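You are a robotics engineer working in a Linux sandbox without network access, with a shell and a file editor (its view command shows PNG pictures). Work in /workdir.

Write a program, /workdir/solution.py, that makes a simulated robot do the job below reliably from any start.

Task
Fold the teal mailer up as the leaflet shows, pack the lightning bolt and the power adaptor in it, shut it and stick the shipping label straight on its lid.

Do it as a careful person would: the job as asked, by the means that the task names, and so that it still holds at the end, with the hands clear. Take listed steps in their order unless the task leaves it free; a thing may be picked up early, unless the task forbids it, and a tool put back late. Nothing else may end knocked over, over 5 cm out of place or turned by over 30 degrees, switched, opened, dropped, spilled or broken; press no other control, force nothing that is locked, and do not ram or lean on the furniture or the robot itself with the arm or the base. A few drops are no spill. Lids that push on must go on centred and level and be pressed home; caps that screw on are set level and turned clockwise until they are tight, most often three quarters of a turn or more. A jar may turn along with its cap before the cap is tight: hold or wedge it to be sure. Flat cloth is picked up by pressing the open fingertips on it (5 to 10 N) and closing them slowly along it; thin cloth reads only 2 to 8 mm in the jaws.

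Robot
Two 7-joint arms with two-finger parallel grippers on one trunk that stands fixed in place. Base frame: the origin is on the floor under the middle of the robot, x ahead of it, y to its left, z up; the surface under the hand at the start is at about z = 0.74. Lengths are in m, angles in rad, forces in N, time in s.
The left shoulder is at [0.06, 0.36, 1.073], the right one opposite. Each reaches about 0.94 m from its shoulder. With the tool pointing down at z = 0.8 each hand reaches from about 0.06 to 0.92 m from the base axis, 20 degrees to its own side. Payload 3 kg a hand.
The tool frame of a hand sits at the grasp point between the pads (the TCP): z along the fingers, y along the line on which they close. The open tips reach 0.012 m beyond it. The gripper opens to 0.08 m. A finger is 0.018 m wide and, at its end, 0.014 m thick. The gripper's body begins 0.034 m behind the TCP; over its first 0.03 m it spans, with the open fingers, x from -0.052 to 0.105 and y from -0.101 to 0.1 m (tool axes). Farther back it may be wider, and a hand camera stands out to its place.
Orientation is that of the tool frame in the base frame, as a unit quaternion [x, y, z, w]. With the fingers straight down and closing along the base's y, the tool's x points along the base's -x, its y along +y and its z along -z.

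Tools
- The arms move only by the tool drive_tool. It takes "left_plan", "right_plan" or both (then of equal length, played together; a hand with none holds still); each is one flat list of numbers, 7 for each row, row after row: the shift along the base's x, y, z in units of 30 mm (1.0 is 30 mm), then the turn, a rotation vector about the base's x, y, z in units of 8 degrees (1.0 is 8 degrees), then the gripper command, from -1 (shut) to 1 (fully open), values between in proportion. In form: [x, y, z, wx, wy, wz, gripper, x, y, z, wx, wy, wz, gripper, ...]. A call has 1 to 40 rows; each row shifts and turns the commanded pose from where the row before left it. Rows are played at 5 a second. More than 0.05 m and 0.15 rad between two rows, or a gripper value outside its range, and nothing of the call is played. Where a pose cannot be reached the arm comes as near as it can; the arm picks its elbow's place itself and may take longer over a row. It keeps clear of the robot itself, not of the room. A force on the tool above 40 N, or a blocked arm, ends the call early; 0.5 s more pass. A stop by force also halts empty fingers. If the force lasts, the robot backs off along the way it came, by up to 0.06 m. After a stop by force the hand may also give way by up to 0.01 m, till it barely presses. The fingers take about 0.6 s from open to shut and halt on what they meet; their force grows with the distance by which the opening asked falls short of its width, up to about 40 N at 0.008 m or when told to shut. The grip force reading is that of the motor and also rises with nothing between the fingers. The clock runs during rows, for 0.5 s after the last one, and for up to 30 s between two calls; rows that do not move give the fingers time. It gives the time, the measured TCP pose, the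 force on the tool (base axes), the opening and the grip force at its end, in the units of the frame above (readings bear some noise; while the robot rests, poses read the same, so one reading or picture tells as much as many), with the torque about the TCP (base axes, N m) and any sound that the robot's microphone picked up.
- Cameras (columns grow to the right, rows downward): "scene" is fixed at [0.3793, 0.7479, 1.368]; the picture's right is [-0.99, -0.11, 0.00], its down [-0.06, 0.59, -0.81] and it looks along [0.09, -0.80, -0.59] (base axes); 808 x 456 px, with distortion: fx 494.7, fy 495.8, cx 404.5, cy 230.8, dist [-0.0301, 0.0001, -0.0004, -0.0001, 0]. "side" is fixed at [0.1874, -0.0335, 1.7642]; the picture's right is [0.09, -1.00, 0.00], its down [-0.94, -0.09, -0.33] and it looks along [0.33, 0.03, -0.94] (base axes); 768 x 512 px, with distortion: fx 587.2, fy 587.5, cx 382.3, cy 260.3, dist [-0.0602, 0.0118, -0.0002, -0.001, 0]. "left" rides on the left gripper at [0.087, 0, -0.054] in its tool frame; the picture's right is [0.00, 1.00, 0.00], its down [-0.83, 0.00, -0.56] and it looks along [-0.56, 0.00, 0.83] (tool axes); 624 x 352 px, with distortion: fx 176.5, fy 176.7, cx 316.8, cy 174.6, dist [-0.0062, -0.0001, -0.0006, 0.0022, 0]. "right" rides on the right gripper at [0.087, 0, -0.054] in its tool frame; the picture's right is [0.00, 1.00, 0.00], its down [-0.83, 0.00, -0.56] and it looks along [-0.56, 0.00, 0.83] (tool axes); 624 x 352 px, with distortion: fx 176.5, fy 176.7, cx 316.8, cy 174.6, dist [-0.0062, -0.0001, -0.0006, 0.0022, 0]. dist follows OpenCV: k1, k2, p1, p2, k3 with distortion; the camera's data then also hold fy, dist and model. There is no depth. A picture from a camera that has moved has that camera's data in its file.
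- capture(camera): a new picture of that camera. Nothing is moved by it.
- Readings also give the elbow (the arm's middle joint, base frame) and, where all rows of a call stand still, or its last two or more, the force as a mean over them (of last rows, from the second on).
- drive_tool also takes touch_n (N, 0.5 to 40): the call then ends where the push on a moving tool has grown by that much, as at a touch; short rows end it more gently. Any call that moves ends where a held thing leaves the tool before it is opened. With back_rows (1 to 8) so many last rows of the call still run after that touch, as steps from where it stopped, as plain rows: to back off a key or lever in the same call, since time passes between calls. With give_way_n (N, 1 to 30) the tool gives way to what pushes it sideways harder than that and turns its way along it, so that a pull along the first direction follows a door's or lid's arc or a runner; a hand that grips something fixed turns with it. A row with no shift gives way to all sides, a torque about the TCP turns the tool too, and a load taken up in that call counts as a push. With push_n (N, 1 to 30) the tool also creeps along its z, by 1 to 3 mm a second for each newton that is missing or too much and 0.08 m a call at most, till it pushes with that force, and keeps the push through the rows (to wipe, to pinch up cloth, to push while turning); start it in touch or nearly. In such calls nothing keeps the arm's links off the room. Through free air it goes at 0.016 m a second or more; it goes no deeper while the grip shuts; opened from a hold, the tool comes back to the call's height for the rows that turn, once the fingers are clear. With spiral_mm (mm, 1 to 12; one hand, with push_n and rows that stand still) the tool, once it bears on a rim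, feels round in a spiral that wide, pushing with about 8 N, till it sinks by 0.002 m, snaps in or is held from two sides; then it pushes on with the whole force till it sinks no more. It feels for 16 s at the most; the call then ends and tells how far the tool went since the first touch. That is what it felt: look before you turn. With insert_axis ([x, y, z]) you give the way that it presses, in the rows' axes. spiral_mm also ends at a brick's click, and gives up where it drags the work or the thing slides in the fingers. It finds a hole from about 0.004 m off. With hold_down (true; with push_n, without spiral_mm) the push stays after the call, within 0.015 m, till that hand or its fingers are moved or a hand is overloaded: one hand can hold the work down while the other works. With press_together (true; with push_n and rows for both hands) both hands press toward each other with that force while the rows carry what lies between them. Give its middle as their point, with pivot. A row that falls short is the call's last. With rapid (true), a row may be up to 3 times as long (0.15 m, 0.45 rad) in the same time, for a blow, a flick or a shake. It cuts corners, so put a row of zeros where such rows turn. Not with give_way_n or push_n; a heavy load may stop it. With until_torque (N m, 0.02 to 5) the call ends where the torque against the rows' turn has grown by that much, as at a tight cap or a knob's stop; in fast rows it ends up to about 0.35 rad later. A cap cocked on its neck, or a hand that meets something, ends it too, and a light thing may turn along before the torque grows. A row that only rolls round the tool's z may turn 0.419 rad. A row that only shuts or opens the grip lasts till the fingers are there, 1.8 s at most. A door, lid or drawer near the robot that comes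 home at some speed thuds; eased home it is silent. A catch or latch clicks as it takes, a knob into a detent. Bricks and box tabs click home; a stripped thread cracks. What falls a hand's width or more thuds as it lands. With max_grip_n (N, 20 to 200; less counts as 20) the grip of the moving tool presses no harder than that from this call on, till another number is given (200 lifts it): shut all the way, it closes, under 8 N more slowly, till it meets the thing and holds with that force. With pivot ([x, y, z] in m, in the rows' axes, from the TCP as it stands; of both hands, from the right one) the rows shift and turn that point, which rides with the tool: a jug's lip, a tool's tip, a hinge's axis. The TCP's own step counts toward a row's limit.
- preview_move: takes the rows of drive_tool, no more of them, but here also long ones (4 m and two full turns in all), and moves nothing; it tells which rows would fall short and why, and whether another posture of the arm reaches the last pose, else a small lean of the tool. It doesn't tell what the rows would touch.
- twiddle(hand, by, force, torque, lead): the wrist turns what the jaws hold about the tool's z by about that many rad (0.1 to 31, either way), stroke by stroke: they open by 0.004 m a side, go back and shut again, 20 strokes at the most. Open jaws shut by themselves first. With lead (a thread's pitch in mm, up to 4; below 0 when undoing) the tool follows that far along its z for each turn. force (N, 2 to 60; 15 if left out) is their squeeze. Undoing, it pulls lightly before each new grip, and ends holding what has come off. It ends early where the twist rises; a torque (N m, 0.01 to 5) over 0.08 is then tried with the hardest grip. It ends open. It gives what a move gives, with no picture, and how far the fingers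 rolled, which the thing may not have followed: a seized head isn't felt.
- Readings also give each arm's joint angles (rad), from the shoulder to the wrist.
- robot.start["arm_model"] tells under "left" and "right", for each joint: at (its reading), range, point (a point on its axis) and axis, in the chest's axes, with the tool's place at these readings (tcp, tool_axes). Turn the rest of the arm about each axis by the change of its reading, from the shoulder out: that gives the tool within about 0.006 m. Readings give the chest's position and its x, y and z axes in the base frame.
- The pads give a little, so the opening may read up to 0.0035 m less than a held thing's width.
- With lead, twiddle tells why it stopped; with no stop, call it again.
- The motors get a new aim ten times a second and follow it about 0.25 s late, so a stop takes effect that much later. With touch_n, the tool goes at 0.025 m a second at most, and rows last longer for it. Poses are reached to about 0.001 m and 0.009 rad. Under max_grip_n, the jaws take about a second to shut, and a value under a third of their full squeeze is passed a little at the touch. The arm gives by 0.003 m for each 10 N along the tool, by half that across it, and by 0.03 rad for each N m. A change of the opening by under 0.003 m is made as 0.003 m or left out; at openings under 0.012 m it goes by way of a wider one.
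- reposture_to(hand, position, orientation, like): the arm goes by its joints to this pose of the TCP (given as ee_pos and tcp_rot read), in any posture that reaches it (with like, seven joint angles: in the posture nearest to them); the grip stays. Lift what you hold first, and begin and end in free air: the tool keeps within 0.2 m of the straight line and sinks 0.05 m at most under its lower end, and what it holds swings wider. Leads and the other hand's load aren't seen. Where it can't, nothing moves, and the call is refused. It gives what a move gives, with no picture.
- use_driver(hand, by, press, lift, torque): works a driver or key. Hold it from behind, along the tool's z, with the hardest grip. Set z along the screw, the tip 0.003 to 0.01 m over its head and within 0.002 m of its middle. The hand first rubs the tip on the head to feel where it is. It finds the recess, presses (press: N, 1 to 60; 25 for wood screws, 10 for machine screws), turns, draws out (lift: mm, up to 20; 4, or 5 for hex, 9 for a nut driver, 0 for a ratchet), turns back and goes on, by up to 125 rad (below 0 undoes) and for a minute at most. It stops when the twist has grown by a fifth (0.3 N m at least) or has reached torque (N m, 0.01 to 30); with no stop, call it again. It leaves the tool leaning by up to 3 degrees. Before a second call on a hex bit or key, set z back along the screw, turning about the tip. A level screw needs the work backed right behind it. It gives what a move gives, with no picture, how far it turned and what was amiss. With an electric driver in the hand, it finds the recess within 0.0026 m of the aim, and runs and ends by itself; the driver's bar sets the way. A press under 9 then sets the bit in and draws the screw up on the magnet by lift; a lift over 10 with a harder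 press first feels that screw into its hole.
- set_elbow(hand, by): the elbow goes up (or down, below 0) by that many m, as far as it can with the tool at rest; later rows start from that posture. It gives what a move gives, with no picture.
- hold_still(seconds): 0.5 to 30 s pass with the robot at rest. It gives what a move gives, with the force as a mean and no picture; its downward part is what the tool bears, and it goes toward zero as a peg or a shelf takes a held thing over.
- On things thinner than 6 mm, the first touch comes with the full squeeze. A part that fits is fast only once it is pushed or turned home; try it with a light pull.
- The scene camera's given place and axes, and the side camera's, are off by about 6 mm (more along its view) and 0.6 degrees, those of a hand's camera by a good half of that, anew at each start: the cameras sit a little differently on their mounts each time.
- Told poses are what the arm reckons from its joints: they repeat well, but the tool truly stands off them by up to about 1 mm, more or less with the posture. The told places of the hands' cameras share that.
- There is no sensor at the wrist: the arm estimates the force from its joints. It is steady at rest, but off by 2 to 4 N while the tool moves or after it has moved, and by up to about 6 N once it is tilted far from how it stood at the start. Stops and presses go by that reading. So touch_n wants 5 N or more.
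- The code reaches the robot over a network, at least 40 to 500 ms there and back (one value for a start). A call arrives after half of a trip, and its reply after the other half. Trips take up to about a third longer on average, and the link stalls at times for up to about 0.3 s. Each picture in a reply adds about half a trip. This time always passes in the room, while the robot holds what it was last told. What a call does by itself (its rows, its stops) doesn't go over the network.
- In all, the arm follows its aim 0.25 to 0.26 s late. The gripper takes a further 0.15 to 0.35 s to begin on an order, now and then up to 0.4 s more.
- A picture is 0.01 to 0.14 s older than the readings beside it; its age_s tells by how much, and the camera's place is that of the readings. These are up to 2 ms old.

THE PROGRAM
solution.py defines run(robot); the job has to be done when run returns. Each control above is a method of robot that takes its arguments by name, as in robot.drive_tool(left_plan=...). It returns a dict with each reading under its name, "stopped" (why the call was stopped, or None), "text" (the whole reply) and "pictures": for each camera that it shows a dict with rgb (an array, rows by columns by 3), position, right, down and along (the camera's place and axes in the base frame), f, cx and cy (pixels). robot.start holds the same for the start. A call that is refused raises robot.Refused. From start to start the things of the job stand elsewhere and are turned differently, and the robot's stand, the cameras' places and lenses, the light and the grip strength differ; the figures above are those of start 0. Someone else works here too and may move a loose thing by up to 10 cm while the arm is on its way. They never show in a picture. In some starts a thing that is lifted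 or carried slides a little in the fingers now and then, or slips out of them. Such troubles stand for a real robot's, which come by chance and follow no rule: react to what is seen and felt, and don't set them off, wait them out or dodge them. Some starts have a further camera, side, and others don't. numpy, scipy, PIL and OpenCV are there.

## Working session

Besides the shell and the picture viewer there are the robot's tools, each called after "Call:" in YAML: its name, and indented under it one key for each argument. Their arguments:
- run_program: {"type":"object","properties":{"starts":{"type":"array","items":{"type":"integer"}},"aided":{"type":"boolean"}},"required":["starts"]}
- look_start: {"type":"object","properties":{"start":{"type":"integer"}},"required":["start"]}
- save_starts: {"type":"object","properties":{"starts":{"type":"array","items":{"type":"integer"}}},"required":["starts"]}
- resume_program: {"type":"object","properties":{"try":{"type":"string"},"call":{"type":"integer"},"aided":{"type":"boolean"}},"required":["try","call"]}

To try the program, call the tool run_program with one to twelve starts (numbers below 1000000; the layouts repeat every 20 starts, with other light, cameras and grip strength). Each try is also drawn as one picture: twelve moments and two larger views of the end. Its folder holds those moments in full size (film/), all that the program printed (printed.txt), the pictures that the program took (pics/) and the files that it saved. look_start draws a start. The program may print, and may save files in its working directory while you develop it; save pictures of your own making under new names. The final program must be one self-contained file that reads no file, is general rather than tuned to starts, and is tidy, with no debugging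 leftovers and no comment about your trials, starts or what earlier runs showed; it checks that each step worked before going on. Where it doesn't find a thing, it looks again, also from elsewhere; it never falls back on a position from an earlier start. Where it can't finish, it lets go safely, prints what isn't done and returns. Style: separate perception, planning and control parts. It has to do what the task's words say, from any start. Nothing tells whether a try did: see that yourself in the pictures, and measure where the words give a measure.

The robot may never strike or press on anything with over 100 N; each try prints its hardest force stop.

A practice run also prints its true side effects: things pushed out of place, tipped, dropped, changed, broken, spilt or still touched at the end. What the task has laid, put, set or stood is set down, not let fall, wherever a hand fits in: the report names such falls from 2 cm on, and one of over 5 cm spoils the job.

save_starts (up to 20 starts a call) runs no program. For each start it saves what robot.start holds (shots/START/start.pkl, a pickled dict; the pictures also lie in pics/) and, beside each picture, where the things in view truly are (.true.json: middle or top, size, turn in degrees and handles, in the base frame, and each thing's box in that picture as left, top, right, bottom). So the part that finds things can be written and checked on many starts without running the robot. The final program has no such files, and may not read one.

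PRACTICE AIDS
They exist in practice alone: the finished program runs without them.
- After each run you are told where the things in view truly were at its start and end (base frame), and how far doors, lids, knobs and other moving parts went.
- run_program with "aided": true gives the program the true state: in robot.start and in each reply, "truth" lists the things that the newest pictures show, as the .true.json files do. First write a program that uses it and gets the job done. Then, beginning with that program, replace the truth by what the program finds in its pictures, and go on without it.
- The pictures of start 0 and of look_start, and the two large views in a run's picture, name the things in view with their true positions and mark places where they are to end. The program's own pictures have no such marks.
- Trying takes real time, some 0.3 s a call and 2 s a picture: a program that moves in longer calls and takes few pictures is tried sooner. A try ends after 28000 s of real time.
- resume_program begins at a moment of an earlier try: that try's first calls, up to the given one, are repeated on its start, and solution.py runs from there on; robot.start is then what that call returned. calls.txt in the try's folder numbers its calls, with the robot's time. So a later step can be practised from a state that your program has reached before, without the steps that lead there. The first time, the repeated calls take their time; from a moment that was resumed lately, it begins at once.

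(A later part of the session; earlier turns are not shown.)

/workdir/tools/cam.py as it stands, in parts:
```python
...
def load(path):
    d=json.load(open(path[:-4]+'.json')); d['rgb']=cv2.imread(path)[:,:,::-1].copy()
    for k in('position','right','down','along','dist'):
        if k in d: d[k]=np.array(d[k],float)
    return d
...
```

Call:
resume_program:
  try: "038_start16"
  call: 127
  aided: true

```text
start 16: the program ran to its end; ended at 338 s after 11 calls; force stops 1, the hardest at 40 N; side effects: order box front is still touched; picture: runs/040_start16/film.png
truly, at the start (base frame, m): teal mailer middle [0.423, 0.002, 0.741], turned -82.0 degrees; lightning bolt middle [0.537, 0.267, 0.748], turned -145.0 degrees; teal mailer inside top [0.427, 0.002, 0.743], turned -82.0 degrees; power adaptor middle [0.549, 0.404, 0.751], turned 160.0 degrees; shipping label middle [0.602, -0.355, 0.815], turned -65.0 degrees; label feeder middle [0.637, -0.339, 0.777], turned -65.0 degrees; teal mailer left lid wing middle [0.582, 0.13, 0.741], turned to 0.0 degrees (shut 90.0, open 0.0); teal mailer right back ear middle [0.525, -0.1, 0.741], turned to 0.0 degrees (shut 90.0, open 0.0); teal mailer right inner wall middle [0.45, -0.191, 0.741], turned to 0.0 degrees (shut 90.0, open 0.0); teal mailer right wall top middle [0.445, -0.157, 0.741], turned to 0.0 degrees (shut 90.0, open 0.0); teal mailer left back ear middle [0.493, 0.127, 0.741], turned to 0.0 degrees (shut 90.0, open 0.0); teal mailer right lid wing middle [0.611, -0.079, 0.741], turned to 0.0 degrees (shut 90.0, open 0.0); teal mailer right outer wall middle [0.44, -0.122, 0.741], turned to -0.0 degrees (shut 90.0, open 0.0); teal mailer left inner wall middle [0.397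, 0.194, 0.741], turned to 0.0 degrees (shut 90.0, open 0.0); pink neon reel middle [0.875, 0.38, 0.758], turned 12.0 degrees; teal mailer left wall top middle [0.401, 0.16, 0.741], turned to 0.0 degrees (shut 90.0, open 0.0)
truly, at the end (base frame, m): teal mailer middle [0.413, 0.0, 0.742], turned -89.0 degrees; lightning bolt middle [0.537, 0.267, 0.748], turned -145.0 degrees; teal mailer inside top [0.417, 0.0, 0.743], turned -89.0 degrees; power adaptor middle [0.549, 0.404, 0.751], turned 160.0 degrees; shipping label middle [0.602, -0.355, 0.815], turned -65.0 degrees; teal mailer left inner wall middle [0.412, 0.103, 0.81], turned to 64.4 degrees (shut 90.0, open 0.0); teal mailer right front ear middle [0.355, -0.116, 0.772], turned to -0.7 degrees (shut 90.0, open 0.0); teal mailer front wall middle [0.354, -0.001, 0.773], turned to 84.8 degrees (shut 90.0, open 0.0); teal mailer left lid wing middle [0.482, 0.106, 0.859], turned to 0.2 degrees (shut 90.0, open 0.0); teal mailer left wall top middle [0.411, 0.132, 0.795], turned to 41.4 degrees (shut 90.0, open 0.0); teal mailer left back ear middle [0.448, 0.094, 0.775], turned to 82.7 degrees (shut 90.0, open 0.0); teal mailer left front ear middle [0.377, 0.092, 0.774], turned to 83.6 degrees (shut 90.0, open 0.0); teal mailer left outer wall middle [0.411, 0.113, 0.767], turned to 52.1 degrees (shut 90.0, open 0.0); teal mailer right outer wall middle [0.414, -0.125, 0.742], turned to 0.6 degrees (shut 90.0, open 0.0); teal mailer lid middle [0.484, 0.001, 0.859], turned to 3.6 degrees (shut 90.0, open 0.0); teal mailer right wall top middle [0.415, -0.16, 0.742], turned to 1.2 degrees (shut 90.0, open 0.0)
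truly, parts that move: teal mailer left lid wing turns from 90 (shut) to 0 (open) degrees: 0 at the start, 0 to 0.2 on the way, 0.2 at the end; teal mailer right back ear turns from 90 (shut) to 0 (open) degrees: 0 at the start, -1.4 to 0 on the way, -1.3 at the end; teal mailer right inner wall turns from 90 (shut) to 0 (open) degrees: 0 at the start, 0 to 4.9 on the way, 4.9 at the end; teal mailer right wall top turns from 90 (shut) to 0 (open) degrees: 0 at the start, 0 to 8.8 on the way, 1.2 at the end; teal mailer left back ear turns from 90 (shut) to 0 (open) degrees: 0 at the start, 0 to 100.1 on the way, 82.7 at the end; teal mailer right lid wing turns from 90 (shut) to 0 (open) degrees: 0 at the start, 0 to 0 on the way, 0 at the end; teal mailer right outer wall turns from 90 (shut) to 0 (open) degrees: -0 at the start, -0 to 2.5 on the way, 0.6 at the end; teal mailer left inner wall turns from 90 (shut) to 0 (open) degrees: 0 at the start, 0 to 111.2 on the way, 64.4 at the end
322 26: l[-87.5   8.6  39.2] w14.6 F[-0.2  1.3  2.9] box[0. 0. 2.] -90/0 bw=82 fw=85 lbe=90 lfe=89 liw=103 low=90 lwt=70
324 23: l[-87.7   8.4  35.7] w14.6 F[-1.4  1.1  3.4] box[0. 0. 2.] -89/0 bw=82 fw=85 lbe=90 lfe=90 liw=104 low=90 lwt=69
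325 21: l[-87.6   8.7  34. ] w14.3 F[ 0.1 -1.8  4.6] box[0. 0. 2.] -89/0 bw=82 fw=85 lbe=90 lfe=90 liw=105 low=90 lwt=69
327 19: l[-87.3   8.5  33.8] w14.6 F[-2.1 -1.5 10.3] box[0. 0. 2.] -89/0 bw=82 fw=85 lbe=90 lfe=90 liw=104 low=90 lwt=70
328 17: l[-87.2   8.6  33.6] w14.8 F[-4.1  0.5 14.9] box[0. 0. 2.] -89/0 bw=82 fw=85 lbe=90 lfe=90 liw=102 low=90 lwt=72
330 12: l[-87.8   8.5  33.6] w13.8 F[-1.1 -0.5 14.4] box[0. 0. 2.] -89/0 bw=82 fw=85 lbe=90 lfe=89 liw=103 low=90 lwt=71
332 shut: l[-89.2   8.7  34. ] w8.8 F[-2.3  1.6 -0.6] box[ 1. -0.  2.] -90/0 bw=82 fw=85 lbe=90 lfe=90 liw=111 low=90 lwt=69
333 rise: l[-90.2   7.8  34.7] w8.8 F[-2.6  1.8 -1.9] box[-0. -1.  2.] -89/0 bw=82 fw=85 lbe=90 lfe=90 liw=111 low=90 lwt=69
336 open: l[-89.5   7.7  35.8] w30.2 F[ 1.9  0.3 -1.8] box[-1. -1.  2.] -89/0 bw=82 fw=85 lbe=89 lfe=89 liw=100 low=89 lwt=64
337 up: l[-89.    7.  111.2] w29.9 F[-1.3 -0.1 -0.2] box[0. 0. 2.] -89/0 fw=85 lbe=83 lfe=84 liw=64 low=52 lwt=41 l=4
```

```bash
cd /workdir && ls && ls runs | tail -5 && cat b.sh && cat src/geo.py src/card.py src/ctl.py
```

```text
__pycache__
b.sh
pics
runs
shots
solution.py
src
start0
tools
view
036_start16
037_start16
038_start16
039_start16
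040_start16
#!/bin/bash
# usage: b.sh part...   (concatenates src/part.py into solution.py)
cd /workdir; : > solution.py; for p in "$@"; do cat src/$p.py >> solution.py; done; python3 -m py_compile solution.py && echo built
import time
from collections import namedtuple

import cv2
import numpy as np
from scipy.spatial.transform import Rotation

# ======================================================================================
# Geometry. Lengths are in mm and angles in degrees; only the Arms class speaks metres.
# ======================================================================================

TIP = 12.2          # fingertips, beyond the TCP
HALF_FINGER = 8.7   # half a finger's width
FINGER = 14.0       # a finger's thickness at its end
UP = np.array([0.0, 0.0, 1.0])
HAND = {1: "right", -1: "left"}
SIDE = {"right": 1, "left": -1}

Pose = namedtuple("Pose", "pos rot width")


def sin(angle):
    return np.sin(np.radians(angle))


def cos(angle):
    return np.cos(np.radians(angle))


def wrap(angle, middle=0.0):
    return (angle - middle + 180.0) % 360.0 - 180.0 + middle


def toward(heading, amount=1.0):
    return np.array([cos(heading), sin(heading)]) * amount


def spin(vector):
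    """The rotation matrix of a rotation vector given in degrees."""
    return Rotation.from_rotvec(np.radians(vector)).as_matrix()


def attitude(heading, lean=(0.0, 0.0)):
    """The tool pointing down with its camera toward `heading`, then its wrist leant toward +x and +y."""
    upright = np.array([[cos(heading), sin(heading), 0], [sin(heading), -cos(heading), 0], [0, 0, -1]])
    return spin([-lean[1], lean[0], 0]) @ upright


def heading_and_lean(rot):
    """The inverse of attitude()."""
    wrist = -rot[:, 2]
    flat = np.hypot(wrist[0], wrist[1])
    lean = wrist[:2] / max(flat, 1e-9) * np.degrees(np.arctan2(flat, wrist[2]))
    upright = spin([lean[1], -lean[0], 0]) @ rot
    return np.degrees(np.arctan2(upright[1, 0], upright[0, 0])), lean


def corner(heading, lean, direction, width=0.0):
    """The corner of the fingertips (tool axes) that stands out farthest in a direction."""
    signs = np.sign(np.round(np.asarray(direction, float) @ attitude(heading, lean), 6))
    return np.array([signs[0] * HALF_FINGER, signs[1] * (width / 2 + FINGER), TIP])


class Place:
    """A frame on the table. With side -1 its x is mirrored, so that one plan serves either hand."""

    def __init__(self, origin, yaw, side=1, pitch=0.0):
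        self.origin = np.array(origin, float)
        self.yaw = float(yaw)
        self.side = side
        self.pitch = pitch
        self.axes = spin(UP * yaw) @ spin([pitch, 0, 0]) @ np.diag([side, 1.0, 1.0])

    def mirrored(self, side):
        return Place(self.origin, self.yaw, side, self.pitch)

    def point(self, local):
        return self.origin + np.asarray(local, float) @ self.axes.T

    def local(self, point):
        return (np.asarray(point, float) - self.origin) @ self.axes

    def pose(self, point, heading, lean=(0.0, 0.0), width=0.0, tip=(0.0, 0.0, TIP)):
        """The pose that puts the tool's point `tip` (tool axes) at `point`."""
        rot = attitude(heading, lean)
        pos = np.asarray(point, float) - rot @ np.asarray(tip, float)
        return Pose(self.point(pos), self.axes @ rot @ np.diag([1.0, self.side, 1.0]), width)


def shifted(pose, by, width=None):
    return Pose(pose.pos + np.asarray(by, float), pose.rot, pose.width if width is None else width)


def opened(pose, width):
    return pose._replace(width=width)


# ======================================================================================
# The mailer. Its frame: the middle of its floor, y toward the lid, z up from the table.
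# ======================================================================================

CARD = 3.0
MID = CARD / 2
HALF_DEPTH = 56.3     # front and back creases
EAR_X = 90.0
SIDE_X = 93.2
WALL = 63.1           # every wall's height, crease to crease
TOP_Z = MID + WALL
LID = 109.7
TUCK = 56.0
WING_X = 82.0

Panel = namedtuple("Panel", "parent hinge outward outline")


def flat_panels():
    def both_ways(half):
        return half + [(-x, y) for x, y in reversed(half)]

    panels = {
        "floor": Panel(None, None, None, both_ways([(93.2, -56.3), (93.2, 56.3)])),
        "front": Panel("floor", (0, -56.3), (0, -1), both_ways([(90, -56.3), (90, -119.3), (11, -119.3), (7, -111.5)])),
        "back": Panel("floor", (0, 56.3), (0, 1), both_ways([(90, 56.3), (90, 119.4)])),
        "lid": Panel("back", (0, 119.4), (0, 1), both_ways([(82, 119.4), (82, 229.1)])),
        "tuck": Panel("lid", (0, 229.1), (0, 1), both_ways([(77.5, 229.1), (76, 266), (71, 279), (59, 285)])),
    }
    ear = [(90, 59), (141, 60), (141, 102), (116, 114.5), (90, 117)]
    for side, name in HAND.items():
        def add(part, parent, hinge, outline):
            panels[f"{name} {part}"] = Panel(parent, (side * hinge, 0), (side, 0), [(side * x, y) for x, y in outline])

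        add("front ear", "front", EAR_X, [(x, -y) for x, y in ear])
        add("back ear", "back", EAR_X, ear)
        add("wing", "lid", WING_X, [(82, 121), (97, 125), (112, 136), (125, 152), (134.5, 170), (134.5, 203), (82, 222)])
        add("outer", "floor", SIDE_X, [(93.2, -57.5), (156.3, -57.5), (156.3, 57.5), (93.2, 57.5)])
        add("top", f"{name} outer", 156.3, [(156.3, -54), (163, -54), (163, 54), (156.3, 54)])
        add("inner", f"{name} top", 163, [(163, -54), (222.5, -51), (222.5, 51), (163, 51)])
    return panels


PANELS = flat_panels()


def fold(angles):
    """For each panel, the rotation and shift that take it from the flat sheet to the given crease angles."""
    placed = {"floor": (np.eye(3), np.zeros(3))}
    for name, panel in PANELS.items():
        if panel.parent:
            rot, shift = placed[panel.parent]
            hinge = np.array([*panel.hinge, MID])
            own = spin(np.array([panel.outward[1], -panel.outward[0], 0]) * angles.get(name, 0.0))
            placed[name] = rot @ own, rot @ (hinge - own @ hinge) + shift
    return placed


def on_panel(angles, name, x, y, off=0.0):
    """Where a point of the flat sheet, `off` above its middle plane, lies once folded."""
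    rot, shift = fold(angles)[name]
    return rot @ np.array([x, y, MID + off]) + shift


# ======================================================================================
# Control: the arms
# ======================================================================================

class Trouble(Exception):
    """A step did not go as planned."""


class Arms:
    """Plays lists of poses, and keeps the pose that each hand was last told."""

    HEADING_MIDDLE = {"left": 125.0, "right": -125.0}   # the middle of each wrist's roll
    USUAL_JOINTS = [0.5, 0.2, 0.2, 2.3, 0.0, 0.8, -0.8]

    def __init__(self, robot):
        self.robot = robot
        self.reply = robot.start
        self.told = {hand: self.measured(hand) for hand in SIDE}
        for hand in SIDE:
            if self.told[hand].width < 6:
                self.told[hand] = opened(self.told[hand], 0.0)

    def measured(self, hand):
        return Pose(np.array(self.reply[hand + "_ee_pos"]) * 1000,
                    Rotation.from_quat(self.reply[hand + "_tcp_rot"]).as_matrix(),
                    min(self.reply[hand + "_grip_width"] * 1000, 80.0))

    def force(self, hand):
        return np.array(self.reply[hand + "_contact_force"])

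    def settle(self, hand):
        """Takes the measured pose for the told one, after a call that chose its own way."""
        self.told[hand] = opened(self.measured(hand), self.told[hand].width)

    def between(self, hand, start, end, step, turn):
        """Poses from start to end, rolling the wrist the way that its range allows."""
        (h0, lean0), (h1, lean1) = heading_and_lean(start.rot), heading_and_lean(end.rot)
        h0, h1 = wrap(h0, self.HEADING_MIDDLE[hand]), wrap(h1, self.HEADING_MIDDLE[hand])
        if abs(wrap(h1 - h0)) < 20:
            h1 = h0 + wrap(h1 - h0)
        angle = np.hypot(h1 - h0, np.linalg.norm(lean1 - lean0))
        count = max(1, int(np.ceil(max(np.linalg.norm(end.pos - start.pos) / step, angle / turn) - 1e-6)))
        return [Pose(start.pos + (end.pos - start.pos) * t,
                     attitude(h0 + (h1 - h0) * t, lean0 + (lean1 - lean0) * t),
                     start.width + (end.width - start.width) * t)
                for t in np.arange(1, count + 1) / count]

    def track(self, hand, path, step, turn):
        """One pose a row. A number in the path sets the step length from there on."""
        poses = [self.told[hand]]
        for item in path:
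            if isinstance(item, Pose):
                poses += self.between(hand, poses[-1], item, step, turn)
            else:
                step = item
        return poses

    @staticmethod
    def rows(poses):
        rows = []
        for a, b in zip(poses, poses[1:]):
            turn = np.degrees(Rotation.from_matrix(b.rot @ a.rot.T).as_rotvec())
            rows += [*(b.pos - a.pos) / 30, *turn / 8, np.clip(b.width / 40 - 1, -1, 1)]
        return [float(value) for value in rows]

    def move(self, paths, step=45.0, turn=7.5, **options):
        """Plays a path for one hand or for both. Returns why it stopped early, or None."""
        tracks = {hand: self.track(hand, path, step, turn) for hand, path in paths.items()}
        count = max(len(track) for track in tracks.values())
        for track in tracks.values():
            track += [track[-1]] * (count - len(track))
        for first in range(0, count - 1, 40):
            parts = {hand: track[first:first + 41] for hand, track in tracks.items()}
            self.reply = self.robot.drive_tool(**{hand + "_plan": self.rows(part) for hand, part in parts.items()},
                                               **options)
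            stopped = self.reply["stopped"]
            for hand, part in parts.items():
                self.told[hand] = part[-1]
                if stopped or "push_n" in options:
                    self.settle(hand)
            if stopped:
                return stopped
        return None

    def go(self, hand, *path, **options):
        return self.go_both({hand: path}, **options)

    def go_both(self, paths, slack=14.0, **options):
        """Plays paths that have to run through, and checks that the hands arrived."""
        stopped = self.move(paths, **options)
        if stopped:
            raise Trouble("a move was stopped: " + str(stopped)[:120])
        for hand in paths:
            there, told = self.measured(hand), self.told[hand]
            askew = np.degrees(Rotation.from_matrix(there.rot @ told.rot.T).magnitude())
            if np.linalg.norm(there.pos - told.pos) > slack or askew > 6:
                self.told[hand] = opened(there, told.width)
                raise Trouble(f"the {hand} hand fell short of its pose")

    def wait(self, seconds):
        self.reply = self.robot.hold_still(seconds=seconds)

    def fly(self, hand, pose):
        """Goes to a pose in free air by the joints, into the arm's usual posture."""
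        self.reply = self.robot.reposture_to(hand=hand, position=list(pose.pos / 1000), like=self.USUAL_JOINTS,
                                             orientation=list(Rotation.from_matrix(pose.rot).as_quat()))
        self.settle(hand)

    def grip(self, hand, width, **options):
        """Sets the opening, and returns what it then reads."""
        self.move({hand: [opened(self.told[hand], width)] * 2}, **options)
        return self.measured(hand).width

    def touch(self, hand, by):
        """Feels along `by`. Returns the pose at which the tool just touches, or None."""
        start = self.told[hand]
        if not self.move({hand: [shifted(start, by)]}, step=1.0, touch_n=5):
            return None
        return self.told[hand]


    def hold_down(self, hand, force=18.0):
        """From just above the work, presses it onto the table until the hand is moved again."""
        for _ in range(3):
            stopped = self.move({hand: [self.told[hand]] * 8}, push_n=force, hold_down=True, insert_axis=[0, 0, -1])
            if not stopped and self.force(hand)[2] > force / 2:
                return
        raise Trouble(f"the {hand} hand finds nothing to press on")

    def let_up(self, hand, by=25.0):
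        self.move({hand: [shifted(self.told[hand], by * UP)]}, step=8.0)
        self.settle(hand)
```

```bash
cd /workdir && cat src/dev.py src/s0.py src/s2.py src/s3.py src/x2.py src/x4.py
```

```text
np.set_printoptions(precision=1, suppress=True, linewidth=200)
class Dev:
    def __init__(s, arms): s.a=arms; s.T={}; s.box=None; s.J=False; s.take(arms.reply)
    def take(s, r):
        if 'truth' in r: s.T={t['name'].replace('teal mailer ',''):t for t in r['truth']}
    def cap(s,*cams):
        for c in cams: s.take(s.a.robot.capture(camera=c))
    def place(s, cam='side'):
        s.cap(cam); m=s.T['teal mailer']; s.box=Place([m['centre'][0]*1000,m['centre'][1]*1000,740],m['yaw']); return s.box
    def where(s,*ns): print({n:s.box.local(np.array(s.T[n]['centre'])*1000).round() for n in ns if n in s.T})
    def ang(s,n): return s.T[n]['now']
    def rep(s, name, *hands):
        s.take(s.a.reply); m=s.T.get('teal mailer'); out=f"{s.a.reply['clock']:.0f} {name}:"
        for h in hands:
            p=s.a.measured(h); out+=f" {h[0]}{s.box.local(p.pos) if s.box else p.pos} w{p.width:.1f} F{s.a.force(h)@(s.box.axes if s.box else np.eye(3))}"+(f" J{np.array(s.a.reply[h+'_joint angles'])}" if s.J else '')
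        if m: out+=f" box{(s.box.local(np.array(m['centre'])*1000) if s.box else np.array(m['centre'])*1000).round()} {m['yaw']:.0f}/{m['tilt']}"
        out+=''.join(' <'+l[:90]+'>' for l in s.a.reply['text'].split('\n') if 'sound' in l or 'click' in l or 'heard' in l or 'microphone' in l)
        print(out,' '.join(f"{''.join(w[0] for w in n.split())}={t['now']:.0f}" for n,t in sorted(s.T.items()) if 'now' in t and abs(t['now'])>1.5))

def run(robot):
    LOG=[]; raw=robot.drive_tool
    class Spy:
        def __getattr__(s,n):
            f=getattr(robot,n)
            if not callable(f) or n in('capture','preview_move'): return f
            def g(**k):
                r=f(**k); LOG.append((n,k,{x:v for x,v in r.items() if x not in('pictures','truth')})); return r
            return g
    LOG.append(('start',{},{x:v for x,v in robot.start.items() if x not in('pictures','truth')}))
    a=Arms(Spy()); d=Dev(a)
    try: main(a,d)
    except Trouble as e:
        print('TROUBLE',e); print(why(a.reply)); d.rep('trouble','left','right')
    finally:
        import pickle; pickle.dump(LOG,open('log.pkl','wb'))


def why(r):
    return ' | '.join(l for l in r['text'].split('\n') if not l.startswith(('left_','right_','chest','clock')) or 'joint' in l)[:900]

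PRESS = 9.0   # a hand told this far into the table presses with about 20 N


def raise_front(arms, box, side, d):
    lifter, holder = HAND[side], HAND[-side]
    frame = box.mirrored(side)
    lean = toward(100, 24)
    nail = np.array([-HALF_FINGER, 0, TIP])

    def hold(z, pull=0.0):
        return frame.pose((0, 46 - pull, z), 100, lean, 40, corner(100, lean, -UP))

    def lift(y, z):
        return frame.pose((28, y, z), -90, tip=nail)

    def tip():
        return frame.local(arms.measured(lifter).pos) + attitude(-90) @ nail

    def felt(hand):
        return (arms.force(hand) @ frame.axes)[1]

    def bite(edge):
        """Squeezes the sheet between the lifter and the holder's pull, then drags its edge up."""
        y, z, pull = edge + 2.5, floor - 0.2, 4.0
        paths = {lifter: [15.0, lift(edge - 5, 12), lift(edge - 5, 4), 1.0, lift(edge - 5, z), 0.8, lift(y, z)],
                 holder: [3.0, hold(floor + CARD + 1), 1.0, hold(floor + CARD - PRESS, pull)]}
        for _ in range(6):
            if arms.move(paths, step=0.8):
                d.rep('STOP', lifter, holder)
                return False, tip()[1]
            d.rep('in', lifter, holder)
            if -felt(lifter) > 10.5:
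                break
            y += np.clip((12.5 + felt(lifter)) / 2, 0.8, 3.0)
            pull += np.clip((7 - felt(holder)) / 3, 0, 2)
            paths = {lifter: [lift(y, z)], holder: [hold(floor + CARD - PRESS, pull)]}
        edge = tip()[1] + 1.0
        stopped = arms.move({lifter: [lift(y + WALL * (1 - cos(t)), z + WALL * sin(t)) for t in range(4, 49, 4)]})
        d.rep('top', lifter, holder)
        return not stopped and -felt(lifter) > 4.5, edge

    edge = -HALF_DEPTH - WALL
    arms.go_both({holder: [hold(120), hold(8)], lifter: [lift(-95, 120), lift(-95, 7)]})
    arms.touch(lifter, -9 * UP)
    floor = tip()[2] - CARD
    arms.go(lifter, lift(-95, 12), lift(edge - 5, 12))
    for _ in range(6):
        lifted, edge = bite(edge)
        arms.go(lifter, lift(edge - 5, tip()[2] + 2), step=15)
        if lifted:
            break

    def behind(angle):
        back = np.clip((angle - 20) / 2, 0, 25)
        slope = max(angle, 90 - back)
        y = edge + WALL * (1 - cos(angle)) + 10 * cos(slope) - MID * sin(angle)
        return frame.pose((28, y, MID + WALL * sin(angle) - 10 * sin(slope)), -90, (0, -back), tip=nail)

    arms.go(lifter, lift(edge - 5, 8), *[behind(angle) for angle in range(15, 136, 6)], step=15)
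    d.rep('over', lifter, holder)
    arms.go(lifter, *[behind(angle) for angle in range(125, 54, -10)])
    arms.go_both({lifter: [shifted(arms.told[lifter], frame.axes @ (0, -20, 90))], holder: [hold(10), hold(140)]})
    d.rep('free', lifter, holder)


def wall_pinch(frame, x, angle, width, radius=48.0, lift=0.0):
    """The jaws astride the front wall, which stands at `angle`."""
    point = (x, -HALF_DEPTH - radius * cos(angle), MID + radius * sin(angle) + lift)
    return frame.pose(point, 0, (0, angle - 90), width, tip=(0, 0, 0))


def park(hand):
    return Pose(np.array([380.0, -SIDE[hand] * 330.0, 1000.0]), attitude(-SIDE[hand] * 90), 0.0)

CARRY = 190.0    # how high the sheet's floor hangs while it is carried
SLOPE = -16.0    # and how it slopes
HANGING = 34.0   # the front crease's angle under the sheet's weight


def wing_pinch(frame, angle, width, out=0.0):
    """The jaws on a lid wing from the side, with the sheet hanging level and its back crease at `angle`."""
    point = on_panel({"back": angle}, "lid", 116 + out, 193)
    return frame.pose(point, 270 + angle, (90, 0), width, tip=(0, 0, 0))


def start_back(arms, box, d):
    frame = box.mirrored(-1)
    arms.go("left", shifted(wing_pinch(frame, 0, 80, 70), 60 * UP), wing_pinch(frame, 0, 80, 45))
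    arms.go("left", wing_pinch(frame, 0, 80), step=15)
    print(arms.grip("left", 0)); d.rep('wing', 'left', 'right')
    arms.go("left", *[wing_pinch(frame, angle, 0) for angle in range(5, 126, 5)])
    d.rep('125', 'left', 'right')
    arms.go("left", *[wing_pinch(frame, angle, 0) for angle in range(120, 54, -5)])
    arms.grip("left", 50)
    arms.go("left", wing_pinch(frame, 55, 50, 60))
    d.cap('side'); d.rep('let go', 'left', 'right')


def flap_hold(frame, z):
    return frame.pose((203, 0, z), 0, width=80)


def wall_push(frame, x, way, angle, lean, radius=48.0):
    """The shut fingertips on the outside of the back (way 1) or front (way -1) wall, which stands at `angle`."""
    off = MID + HALF_FINGER * abs(sin(angle + lean))
    y = HALF_DEPTH + radius * cos(angle) + off * sin(angle)
    return frame.pose((x, way * y, MID + radius * sin(angle) - off * cos(angle)), way * 90, (0, way * lean))


def overfold_walls(arms, box, d):
    left = box.mirrored(-1)
    arms.go_both({"left": [shifted(arms.told["left"], left.axes @ (60, 0, 30)), flap_hold(left, 150)],
                  "right": [20.0, wall_pinch(box, 60, 55, 0, lift=30), 8.0, wall_pinch(box, 60, 68, 0, lift=1)]})
    arms.go("left", flap_hold(left, 8), 2.0, flap_hold(left, CARD + 1))
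    arms.hold_down("left")
    d.rep('held', 'left', 'right')
    arms.grip("right", 30)

    def rear(y, z, lean, x=30):
        return box.pose((x, y, z), 90, (0, lean))

    arms.go("right", wall_pinch(box, 60, 68, 30, radius=130), box.pose((160, -60, 200), 30)); d.rep('out','right')
    arms.go("right", rear(265, 200, 0, 190), rear(262, 150, 0, 40), rear(250, 90, 5), rear(205, 55, 20), rear(160, 50, 30))
    d.cap('scene'); d.rep('behind', 'left', 'right')
    arms.go("right", rear(80, 50, 30), *[wall_push(box, 30, 1, t, np.interp(t, (90, 130), (30, 15))) for t in range(90, 166, 5)], step=12)
    d.cap('scene'); d.rep('over', 'left', 'right')
    arms.go("right", *[wall_push(box, 30, 1, t, np.interp(t, (90, 130), (30, 15))) for t in range(160, 89, -10)],
            rear(130, 55, 25), rear(160, 120, 0), rear(160, 270, 0))
    d.rep('free', 'right')
    arms.go("right", box.pose((60, -110, 270), -90), box.pose((28, -110, 120), -90), box.pose((28, -110, 46), -90))
    arms.go("right", *[wall_push(box, 28, -1, t, 0) for t in range(90, 166, 5)], step=15)
    d.rep('over', 'left', 'right')
    arms.go("right", *[wall_push(box, 28, -1, t, 0) for t in range(160, 79, -10)], box.pose((28, -110, 120), -90))
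    d.cap('scene'); d.rep('free', 'left', 'right')

HELD = 85.0   # the front wall's angle in the holding hand


def wall_hold(frame, width, radius=52.0, roll=0.0):
    """The jaws astride the front wall near its -x end, with the box tipped by `roll` about its -x edge."""
    edge = np.array([-141.0, 0, 0])
    point = np.array([-62, -HALF_DEPTH - radius * cos(HELD), MID + radius * sin(HELD)])
    tipped = spin([0, -roll, 0])
    rot = tipped @ spin([90 - HELD, 0, 0]) @ attitude(180, (-26, 0))
    return frame.pose(edge + tipped @ (point - edge), *heading_and_lean(rot), width, tip=(0, 0, 0))


def ear_push(frame, way, angle, heading, lean, wall=HELD, reach=40.0, z=38.0, width=80.0):
    """A fingertip on the outside of the back (way 1) or front (way -1) ear, which stands at `angle`."""
    outward = np.array([sin(angle), way * cos(angle), 0])
    along = np.array([cos(angle), -way * sin(angle), 0])
    hinge = np.array([EAR_X, way * (HALF_DEPTH + z * cos(wall)), z])
    facing = np.clip(-4 * outward @ attitude(heading, lean), -1, 1)
    tip = np.array([facing[0] * HALF_FINGER, way * (width + FINGER) / 2 + facing[1] * FINGER / 2, TIP])
    return frame.pose(hinge + reach * along + MID * outward, heading, lean, width, tip)


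def back_ear_push(frame, angle):
    """The hand rolls and leans to get past the lid's wing, while the ear pulls its wall in and then out."""
    keys = np.array([(0, -18, 37, -14, 84, 43), (15, -25, 36, -20, 90, 43), (30, -55, 26, -28, 93, 43),
                     (50, -75, 20, -30, 94, 43), (70, -90, 12, -29, 92, 43), (90, -100, 8, -26, 84, 42),
                     (115, -102, 2, -19, 74, 33), (150, -102, 0, -10, 64, 35)])
    heading, *lean, wall, reach = (np.interp(angle, keys[:, 0], column) for column in keys.T[1:])
    return ear_push(frame, 1, angle, heading, lean, wall, reach, z=36.0)


def back_ear_pinch(frame, wall, width, lift=0.0):
    point = on_panel({"back": wall, "right back ear": 90}, "right back ear", EAR_X + 40, HALF_DEPTH + 44)
    return frame.pose(point + lift * UP, -90, (0, 70 - wall), width, tip=(0, 0, 0))


def fold_ears(arms, frame, d):
    hand = HAND[frame.side]
    out = frame.axes @ (1, 0, 0)
    start = ear_push(frame, -1, -18, 0, (0, 0))
    arms.go(hand, shifted(start, 90 * UP), start)
    arms.go(hand, *[ear_push(frame, -1, angle, 0, (0, 0)) for angle in range(-10, 147, 12)], step=15)
    arms.wait(3); d.rep('dwell', hand)
    start = shifted(back_ear_push(frame, 0), frame.axes @ (3, 14, 0))
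    arms.go(hand, *[ear_push(frame, -1, angle, 0, (0, 0)) for angle in range(130, 69, -20)],
            frame.pose((175, -60, 110), 0, width=80), shifted(start, 50 * out + 50 * UP), shifted(start, 25 * out), start)
    for part in (range(0, 31, 10), range(40, 71, 10), range(80, 101, 10), range(110, 151, 10)):
        arms.go(hand, *[back_ear_push(frame, angle) for angle in part], step=15); d.cap(hand); d.rep(part[-1], hand)
    arms.wait(3); d.rep('dwell', hand)
    arms.go(hand, *[back_ear_push(frame, angle) for angle in range(135, 74, -15)], shifted(back_ear_push(frame, 75), 40 * UP + 10 * out),
            back_ear_pinch(frame, 68, 40, 45), back_ear_pinch(frame, 68, 40))
    d.cap(hand); d.rep('ears', hand)
    print(arms.grip(hand, 0))
    arms.go(hand, *[back_ear_pinch(frame, wall, 0) for wall in range(72, 97, 3)]); d.rep('pulled', hand)
    arms.grip(hand, 30)
    arms.go(hand, back_ear_pinch(frame, 86, 30), back_ear_pinch(frame, 86, 30, 50), shifted(back_ear_pinch(frame, 80, 0, 70), 120 * out))
    d.cap('side'); d.rep('free', hand)


def roll_side(arms, frame, d):
    worker, holder = HAND[frame.side], HAND[-frame.side]

    def ramp(x, z, heading, lean):
        return frame.pose((x, 5, z), heading, (lean, 0), 0, corner(heading, (lean, 0), (-1, 0, 0)))

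    def astride(x, z, lean, width):
        """By the end of the outer finger's pad."""
        return frame.pose((x, 8, z), -90, (lean, 0), width, (0, -width / 2, TIP))

    def rep(name):
        d.cap(worker); d.rep(name, worker)

    arms.go_both({holder: [wall_hold(frame, 0, roll=angle) for angle in range(2, 18, 3)], worker: [ramp(270, 140, 0, 35)]})
    arms.go(worker, ramp(240, 60, 0, 35), ramp(190, 48, 0, 35), step=20); rep('under')
    arms.go(holder, *[wall_hold(frame, 0, roll=angle) for angle in range(15, -1, -3)]); rep('down')
    arms.go(worker, ramp(175, 70, 0, 33), ramp(160, 91, -30, 30), step=10); rep('A1')
    arms.go(worker, ramp(139, 103, -70, 25), ramp(119, 106, -90, 25), ramp(97, 99, -90, 30), step=10); rep('A2')
    for key in ((161, 62, 30, 60), (142, 48, 35, 60), (133, 38, 35, 60), (112, 48, 26, 48), (94, 50, 16, 46), (94, 32, 12, 40),
                (94, 27, 8, 26), (94.5, 27, 4, 16), (95, 27, 0, 10)):
        arms.go(worker, astride(*key), astride(*key), step=5); rep(key)
    print(arms.grip(worker, 0), why(arms.reply)[-200:]); rep('shut')
    arms.grip(worker, 30); rep('open')
    arms.go(worker, astride(105, 130, 0, 30)); d.cap('side'); rep('done')

def main(a,d):
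    B=d.place(); d.J=True
    raise_front(a,B,1,d)
    a.go('left',park('left')); B=d.place(); d.rep('seen')
    h='right'; w=d.ang('front wall')
    a.go(h,shifted(a.told[h],150*UP))
    a.USUAL_JOINTS=[0.0,0.7,0.9,2.6,-1.85,0.9,0.65]
    a.fly(h,wall_pinch(B,60,w,40,130,lift=100)); d.rep('flown',h)
    a.go(h,wall_pinch(B,60,w,40,130),wall_pinch(B,60,w,40)); d.cap(h)
    print(a.grip(h,0)); d.rep('pinched',h)
    a.go(h,wall_pinch(B,60,w,0,lift=15),wall_pinch(B,60,w-15,0,lift=50),step=8,turn=4); d.rep('lifted',h)
    G=Place([410,0,740],-90); H=Place([420,0,740+CARRY],-90,pitch=SLOPE); d.box=H
    a.go('right',wall_pinch(H,60,HANGING,0),step=20,turn=4); d.cap('scene'); d.rep('carried','right')
    start_back(a,H,d); d.box=G
    overfold_walls(a,G,d)

def main(a,d):
    box=Place([413,0,740],-89.3); d.box=box; arms=a
    F=box.mirrored(-1); a.told['right']=wall_hold(F,0); h='left'
    P=lambda z,w,x=88.5: F.pose((x,8,z),-90,width=w)
    def rep(n): d.rep(n,h)
    a.told[h]=opened(a.told[h],16)
    for z in (26,23,21,19,17):
        a.move({h:[P(z,16)]},step=1); rep(z)
    a.move({h:[P(17,12,89.5)]*3}); rep('12')
    a.move({h:[P(17,0,90)]*3}); rep('shut')
    a.move({h:[P(24,0,90)]},step=2); rep('rise')
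    a.move({h:[P(24,30,90)]*3}); rep('open')
    a.move({h:[P(100,30)]}); d.cap(h); rep('up')
```

```bash
cd /workdir && tail -25 runs/040_start16/printed.txt | cut -c1-260; tail -14 runs/038_start16/printed.txt | cut -c1-260; python3 - <<'E'
import json
t=json.load(open('shots/16/pics/000_side.true.json')) if False else None
import glob
f=glob.glob('shots/16/**/*side*.true.json',recursive=True); print(f)
for x in json.load(open(f[0])):
    if 'inner' in x['name'] or 'top' in x['name'] or x['name']=='teal mailer': print(x)
E
```

```text
322 26: l[-87.5   8.6  39.2] w14.6 F[-0.2  1.3  2.9] box[0. 0. 2.] -90/0 bw=82 fw=85 lbe=90 lfe=89 liw=103 low=90 lwt=70
324 23: l[-87.7   8.4  35.7] w14.6 F[-1.4  1.1  3.4] box[0. 0. 2.] -89/0 bw=82 fw=85 lbe=90 lfe=90 liw=104 low=90 lwt=69
325 21: l[-87.6   8.7  34. ] w14.3 F[ 0.1 -1.8  4.6] box[0. 0. 2.] -89/0 bw=82 fw=85 lbe=90 lfe=90 liw=105 low=90 lwt=69
327 19: l[-87.3   8.5  33.8] w14.6 F[-2.1 -1.5 10.3] box[0. 0. 2.] -89/0 bw=82 fw=85 lbe=90 lfe=90 liw=104 low=90 lwt=70
328 17: l[-87.2   8.6  33.6] w14.8 F[-4.1  0.5 14.9] box[0. 0. 2.] -89/0 bw=82 fw=85 lbe=90 lfe=90 liw=102 low=90 lwt=72
330 12: l[-87.8   8.5  33.6] w13.8 F[-1.1 -0.5 14.4] box[0. 0. 2.] -89/0 bw=82 fw=85 lbe=90 lfe=89 liw=103 low=90 lwt=71
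332 shut: l[-89.2   8.7  34. ] w8.8 F[-2.3  1.6 -0.6] box[ 1. -0.  2.] -90/0 bw=82 fw=85 lbe=90 lfe=90 liw=111 low=90 lwt=69
333 rise: l[-90.2   7.8  34.7] w8.8 F[-2.6  1.8 -1.9] box[-0. -1.  2.] -89/0 bw=82 fw=85 lbe=90 lfe=90 liw=111 low=90 lwt=69
336 open: l[-89.5   7.7  35.8] w30.2 F[ 1.9  0.3 -1.8] box[-1. -1.  2.] -89/0 bw=82 fw=85 lbe=89 lfe=89 liw=100 low=89 lwt=64
337 up: l[-89.    7.  111.2] w29.9 F[-1.3 -0.1 -0.2] box[0. 0. 2.] -89/0 fw=85 lbe=83 lfe=84 liw=64 low=52 lwt=41 l=4
289 down: l[-204.5    5.2   53.2] w0.0 F[-0.4  1.2  1.2] box[ 1. -0.  2.] -90/0 fw=85 lbe=83 lfe=83 liw=8 low=24 lwt=9
292 A1: l[-178.2   13.8   94.7] w0.0 F[-2.6  1.5  2. ] box[1. 1. 2.] -90/0 fw=85 lbe=83 lfe=83 liw=7 low=47 lwt=8
297 A2: l[-115.4    5.6  103.3] w0.0 F[0.  1.2 2.1] box[ 1. -0.  2.] -90/0 fw=85 lbe=88 lfe=89 liw=4 low=85 lwt=5 l=3
300 (161, 62, 30, 60): l[-140.9    8.8   88.7] w60.3 F[0.  1.2 2.5] box[ 1. -0.  2.] -90/0 fw=85 lbe=89 lfe=89 liw=3 low=87 lwt=4
303 (142, 48, 35, 60): l[-125.5    9.5   77. ] w60.3 F[-2.7  1.4  4.5] box[ 1. -0.  2.] -90/0 fw=85 lbe=90 lfe=90 liw=10 low=90 lwt=14
306 (133, 38, 35, 60): l[-115.1    9.    67.5] w60.6 F[-0.2  1.9  7.4] box[ 1. -0.  2.] -90/0 bw=79 fw=85 lbe=91 lfe=90 liw=12 low=90 lwt=41
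308 (112, 48, 26, 48): l[-96.7   9.2  71.9] w47.8 F[-2.8  1.4  4. ] box[ 2. -0.  2.] -90/0 bw=80 fw=85 lbe=99 lfe=109 liw=8 low=92 lwt=68
311 (94, 50, 16, 46): l[-75.7   8.9  69.8] w45.0 F[-1.2  1.2  3.5] box[ 1. -0.  2.] -90/0 bw=80 fw=85 lbe=100 lfe=96 liw=17 low=91 lwt=78 l=3
315 (94, 32, 12, 40): l[-77.3   9.1  49.2] w39.0 F[-1.1 -0.4  1.5] box[ 1. -0.  2.] -90/0 bw=81 fw=85 lbe=94 lfe=90 liw=59 low=90 lwt=72 l=3
317 (94, 27, 8, 26): l[-83.2   9.7  43.6] w24.4 F[0.4 1.8 3. ] box[ 1. -0.  2.] -90/0 bw=81 fw=85 lbe=93 lfe=90 liw=86 low=90 lwt=70
320 (94.5, 27, 4, 16): l[-88.1   9.   41.3] w14.8 F[0.2 0.4 1.1] box[0. 0. 2.] -90/0 bw=81 fw=85 lbe=90 lfe=89 liw=102 low=90 lwt=70
TROUBLE a move was stopped: stopped in row 2 (left hand): the held thing left the tool; the commanded pose is now the measured one
left_joint angles: [2.852, -0.553, -2.363, 2.456, -0.967, 0.459, 1.335] | right_joint angles: [-0.878, 1.14, 1.11, 2.597, -1.96, 0.527, 0.237] | left joints allow a turn about the tool's z of: [5.061, -0.698] | stopped in row 2 (left hand): the held thing left
322 trouble: l[-90.1   8.6  40.9] w9.4 F[-0.1 -0.1 -0.2] r[ 61.6 -61.3  54.6] w2.9 F[ 0.1 -2.4 -0.1] box[0. 0. 2.] -89/0 bw=82 fw=85 lbe=90 lfe=90 liw=111 low=90 lwt=69
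['shots/16/pics/000_side.true.json']Traceback (most recent call last):
  File "<stdin>", line 6, in <module>
TypeError: string indices must be integers, not 'str'
```

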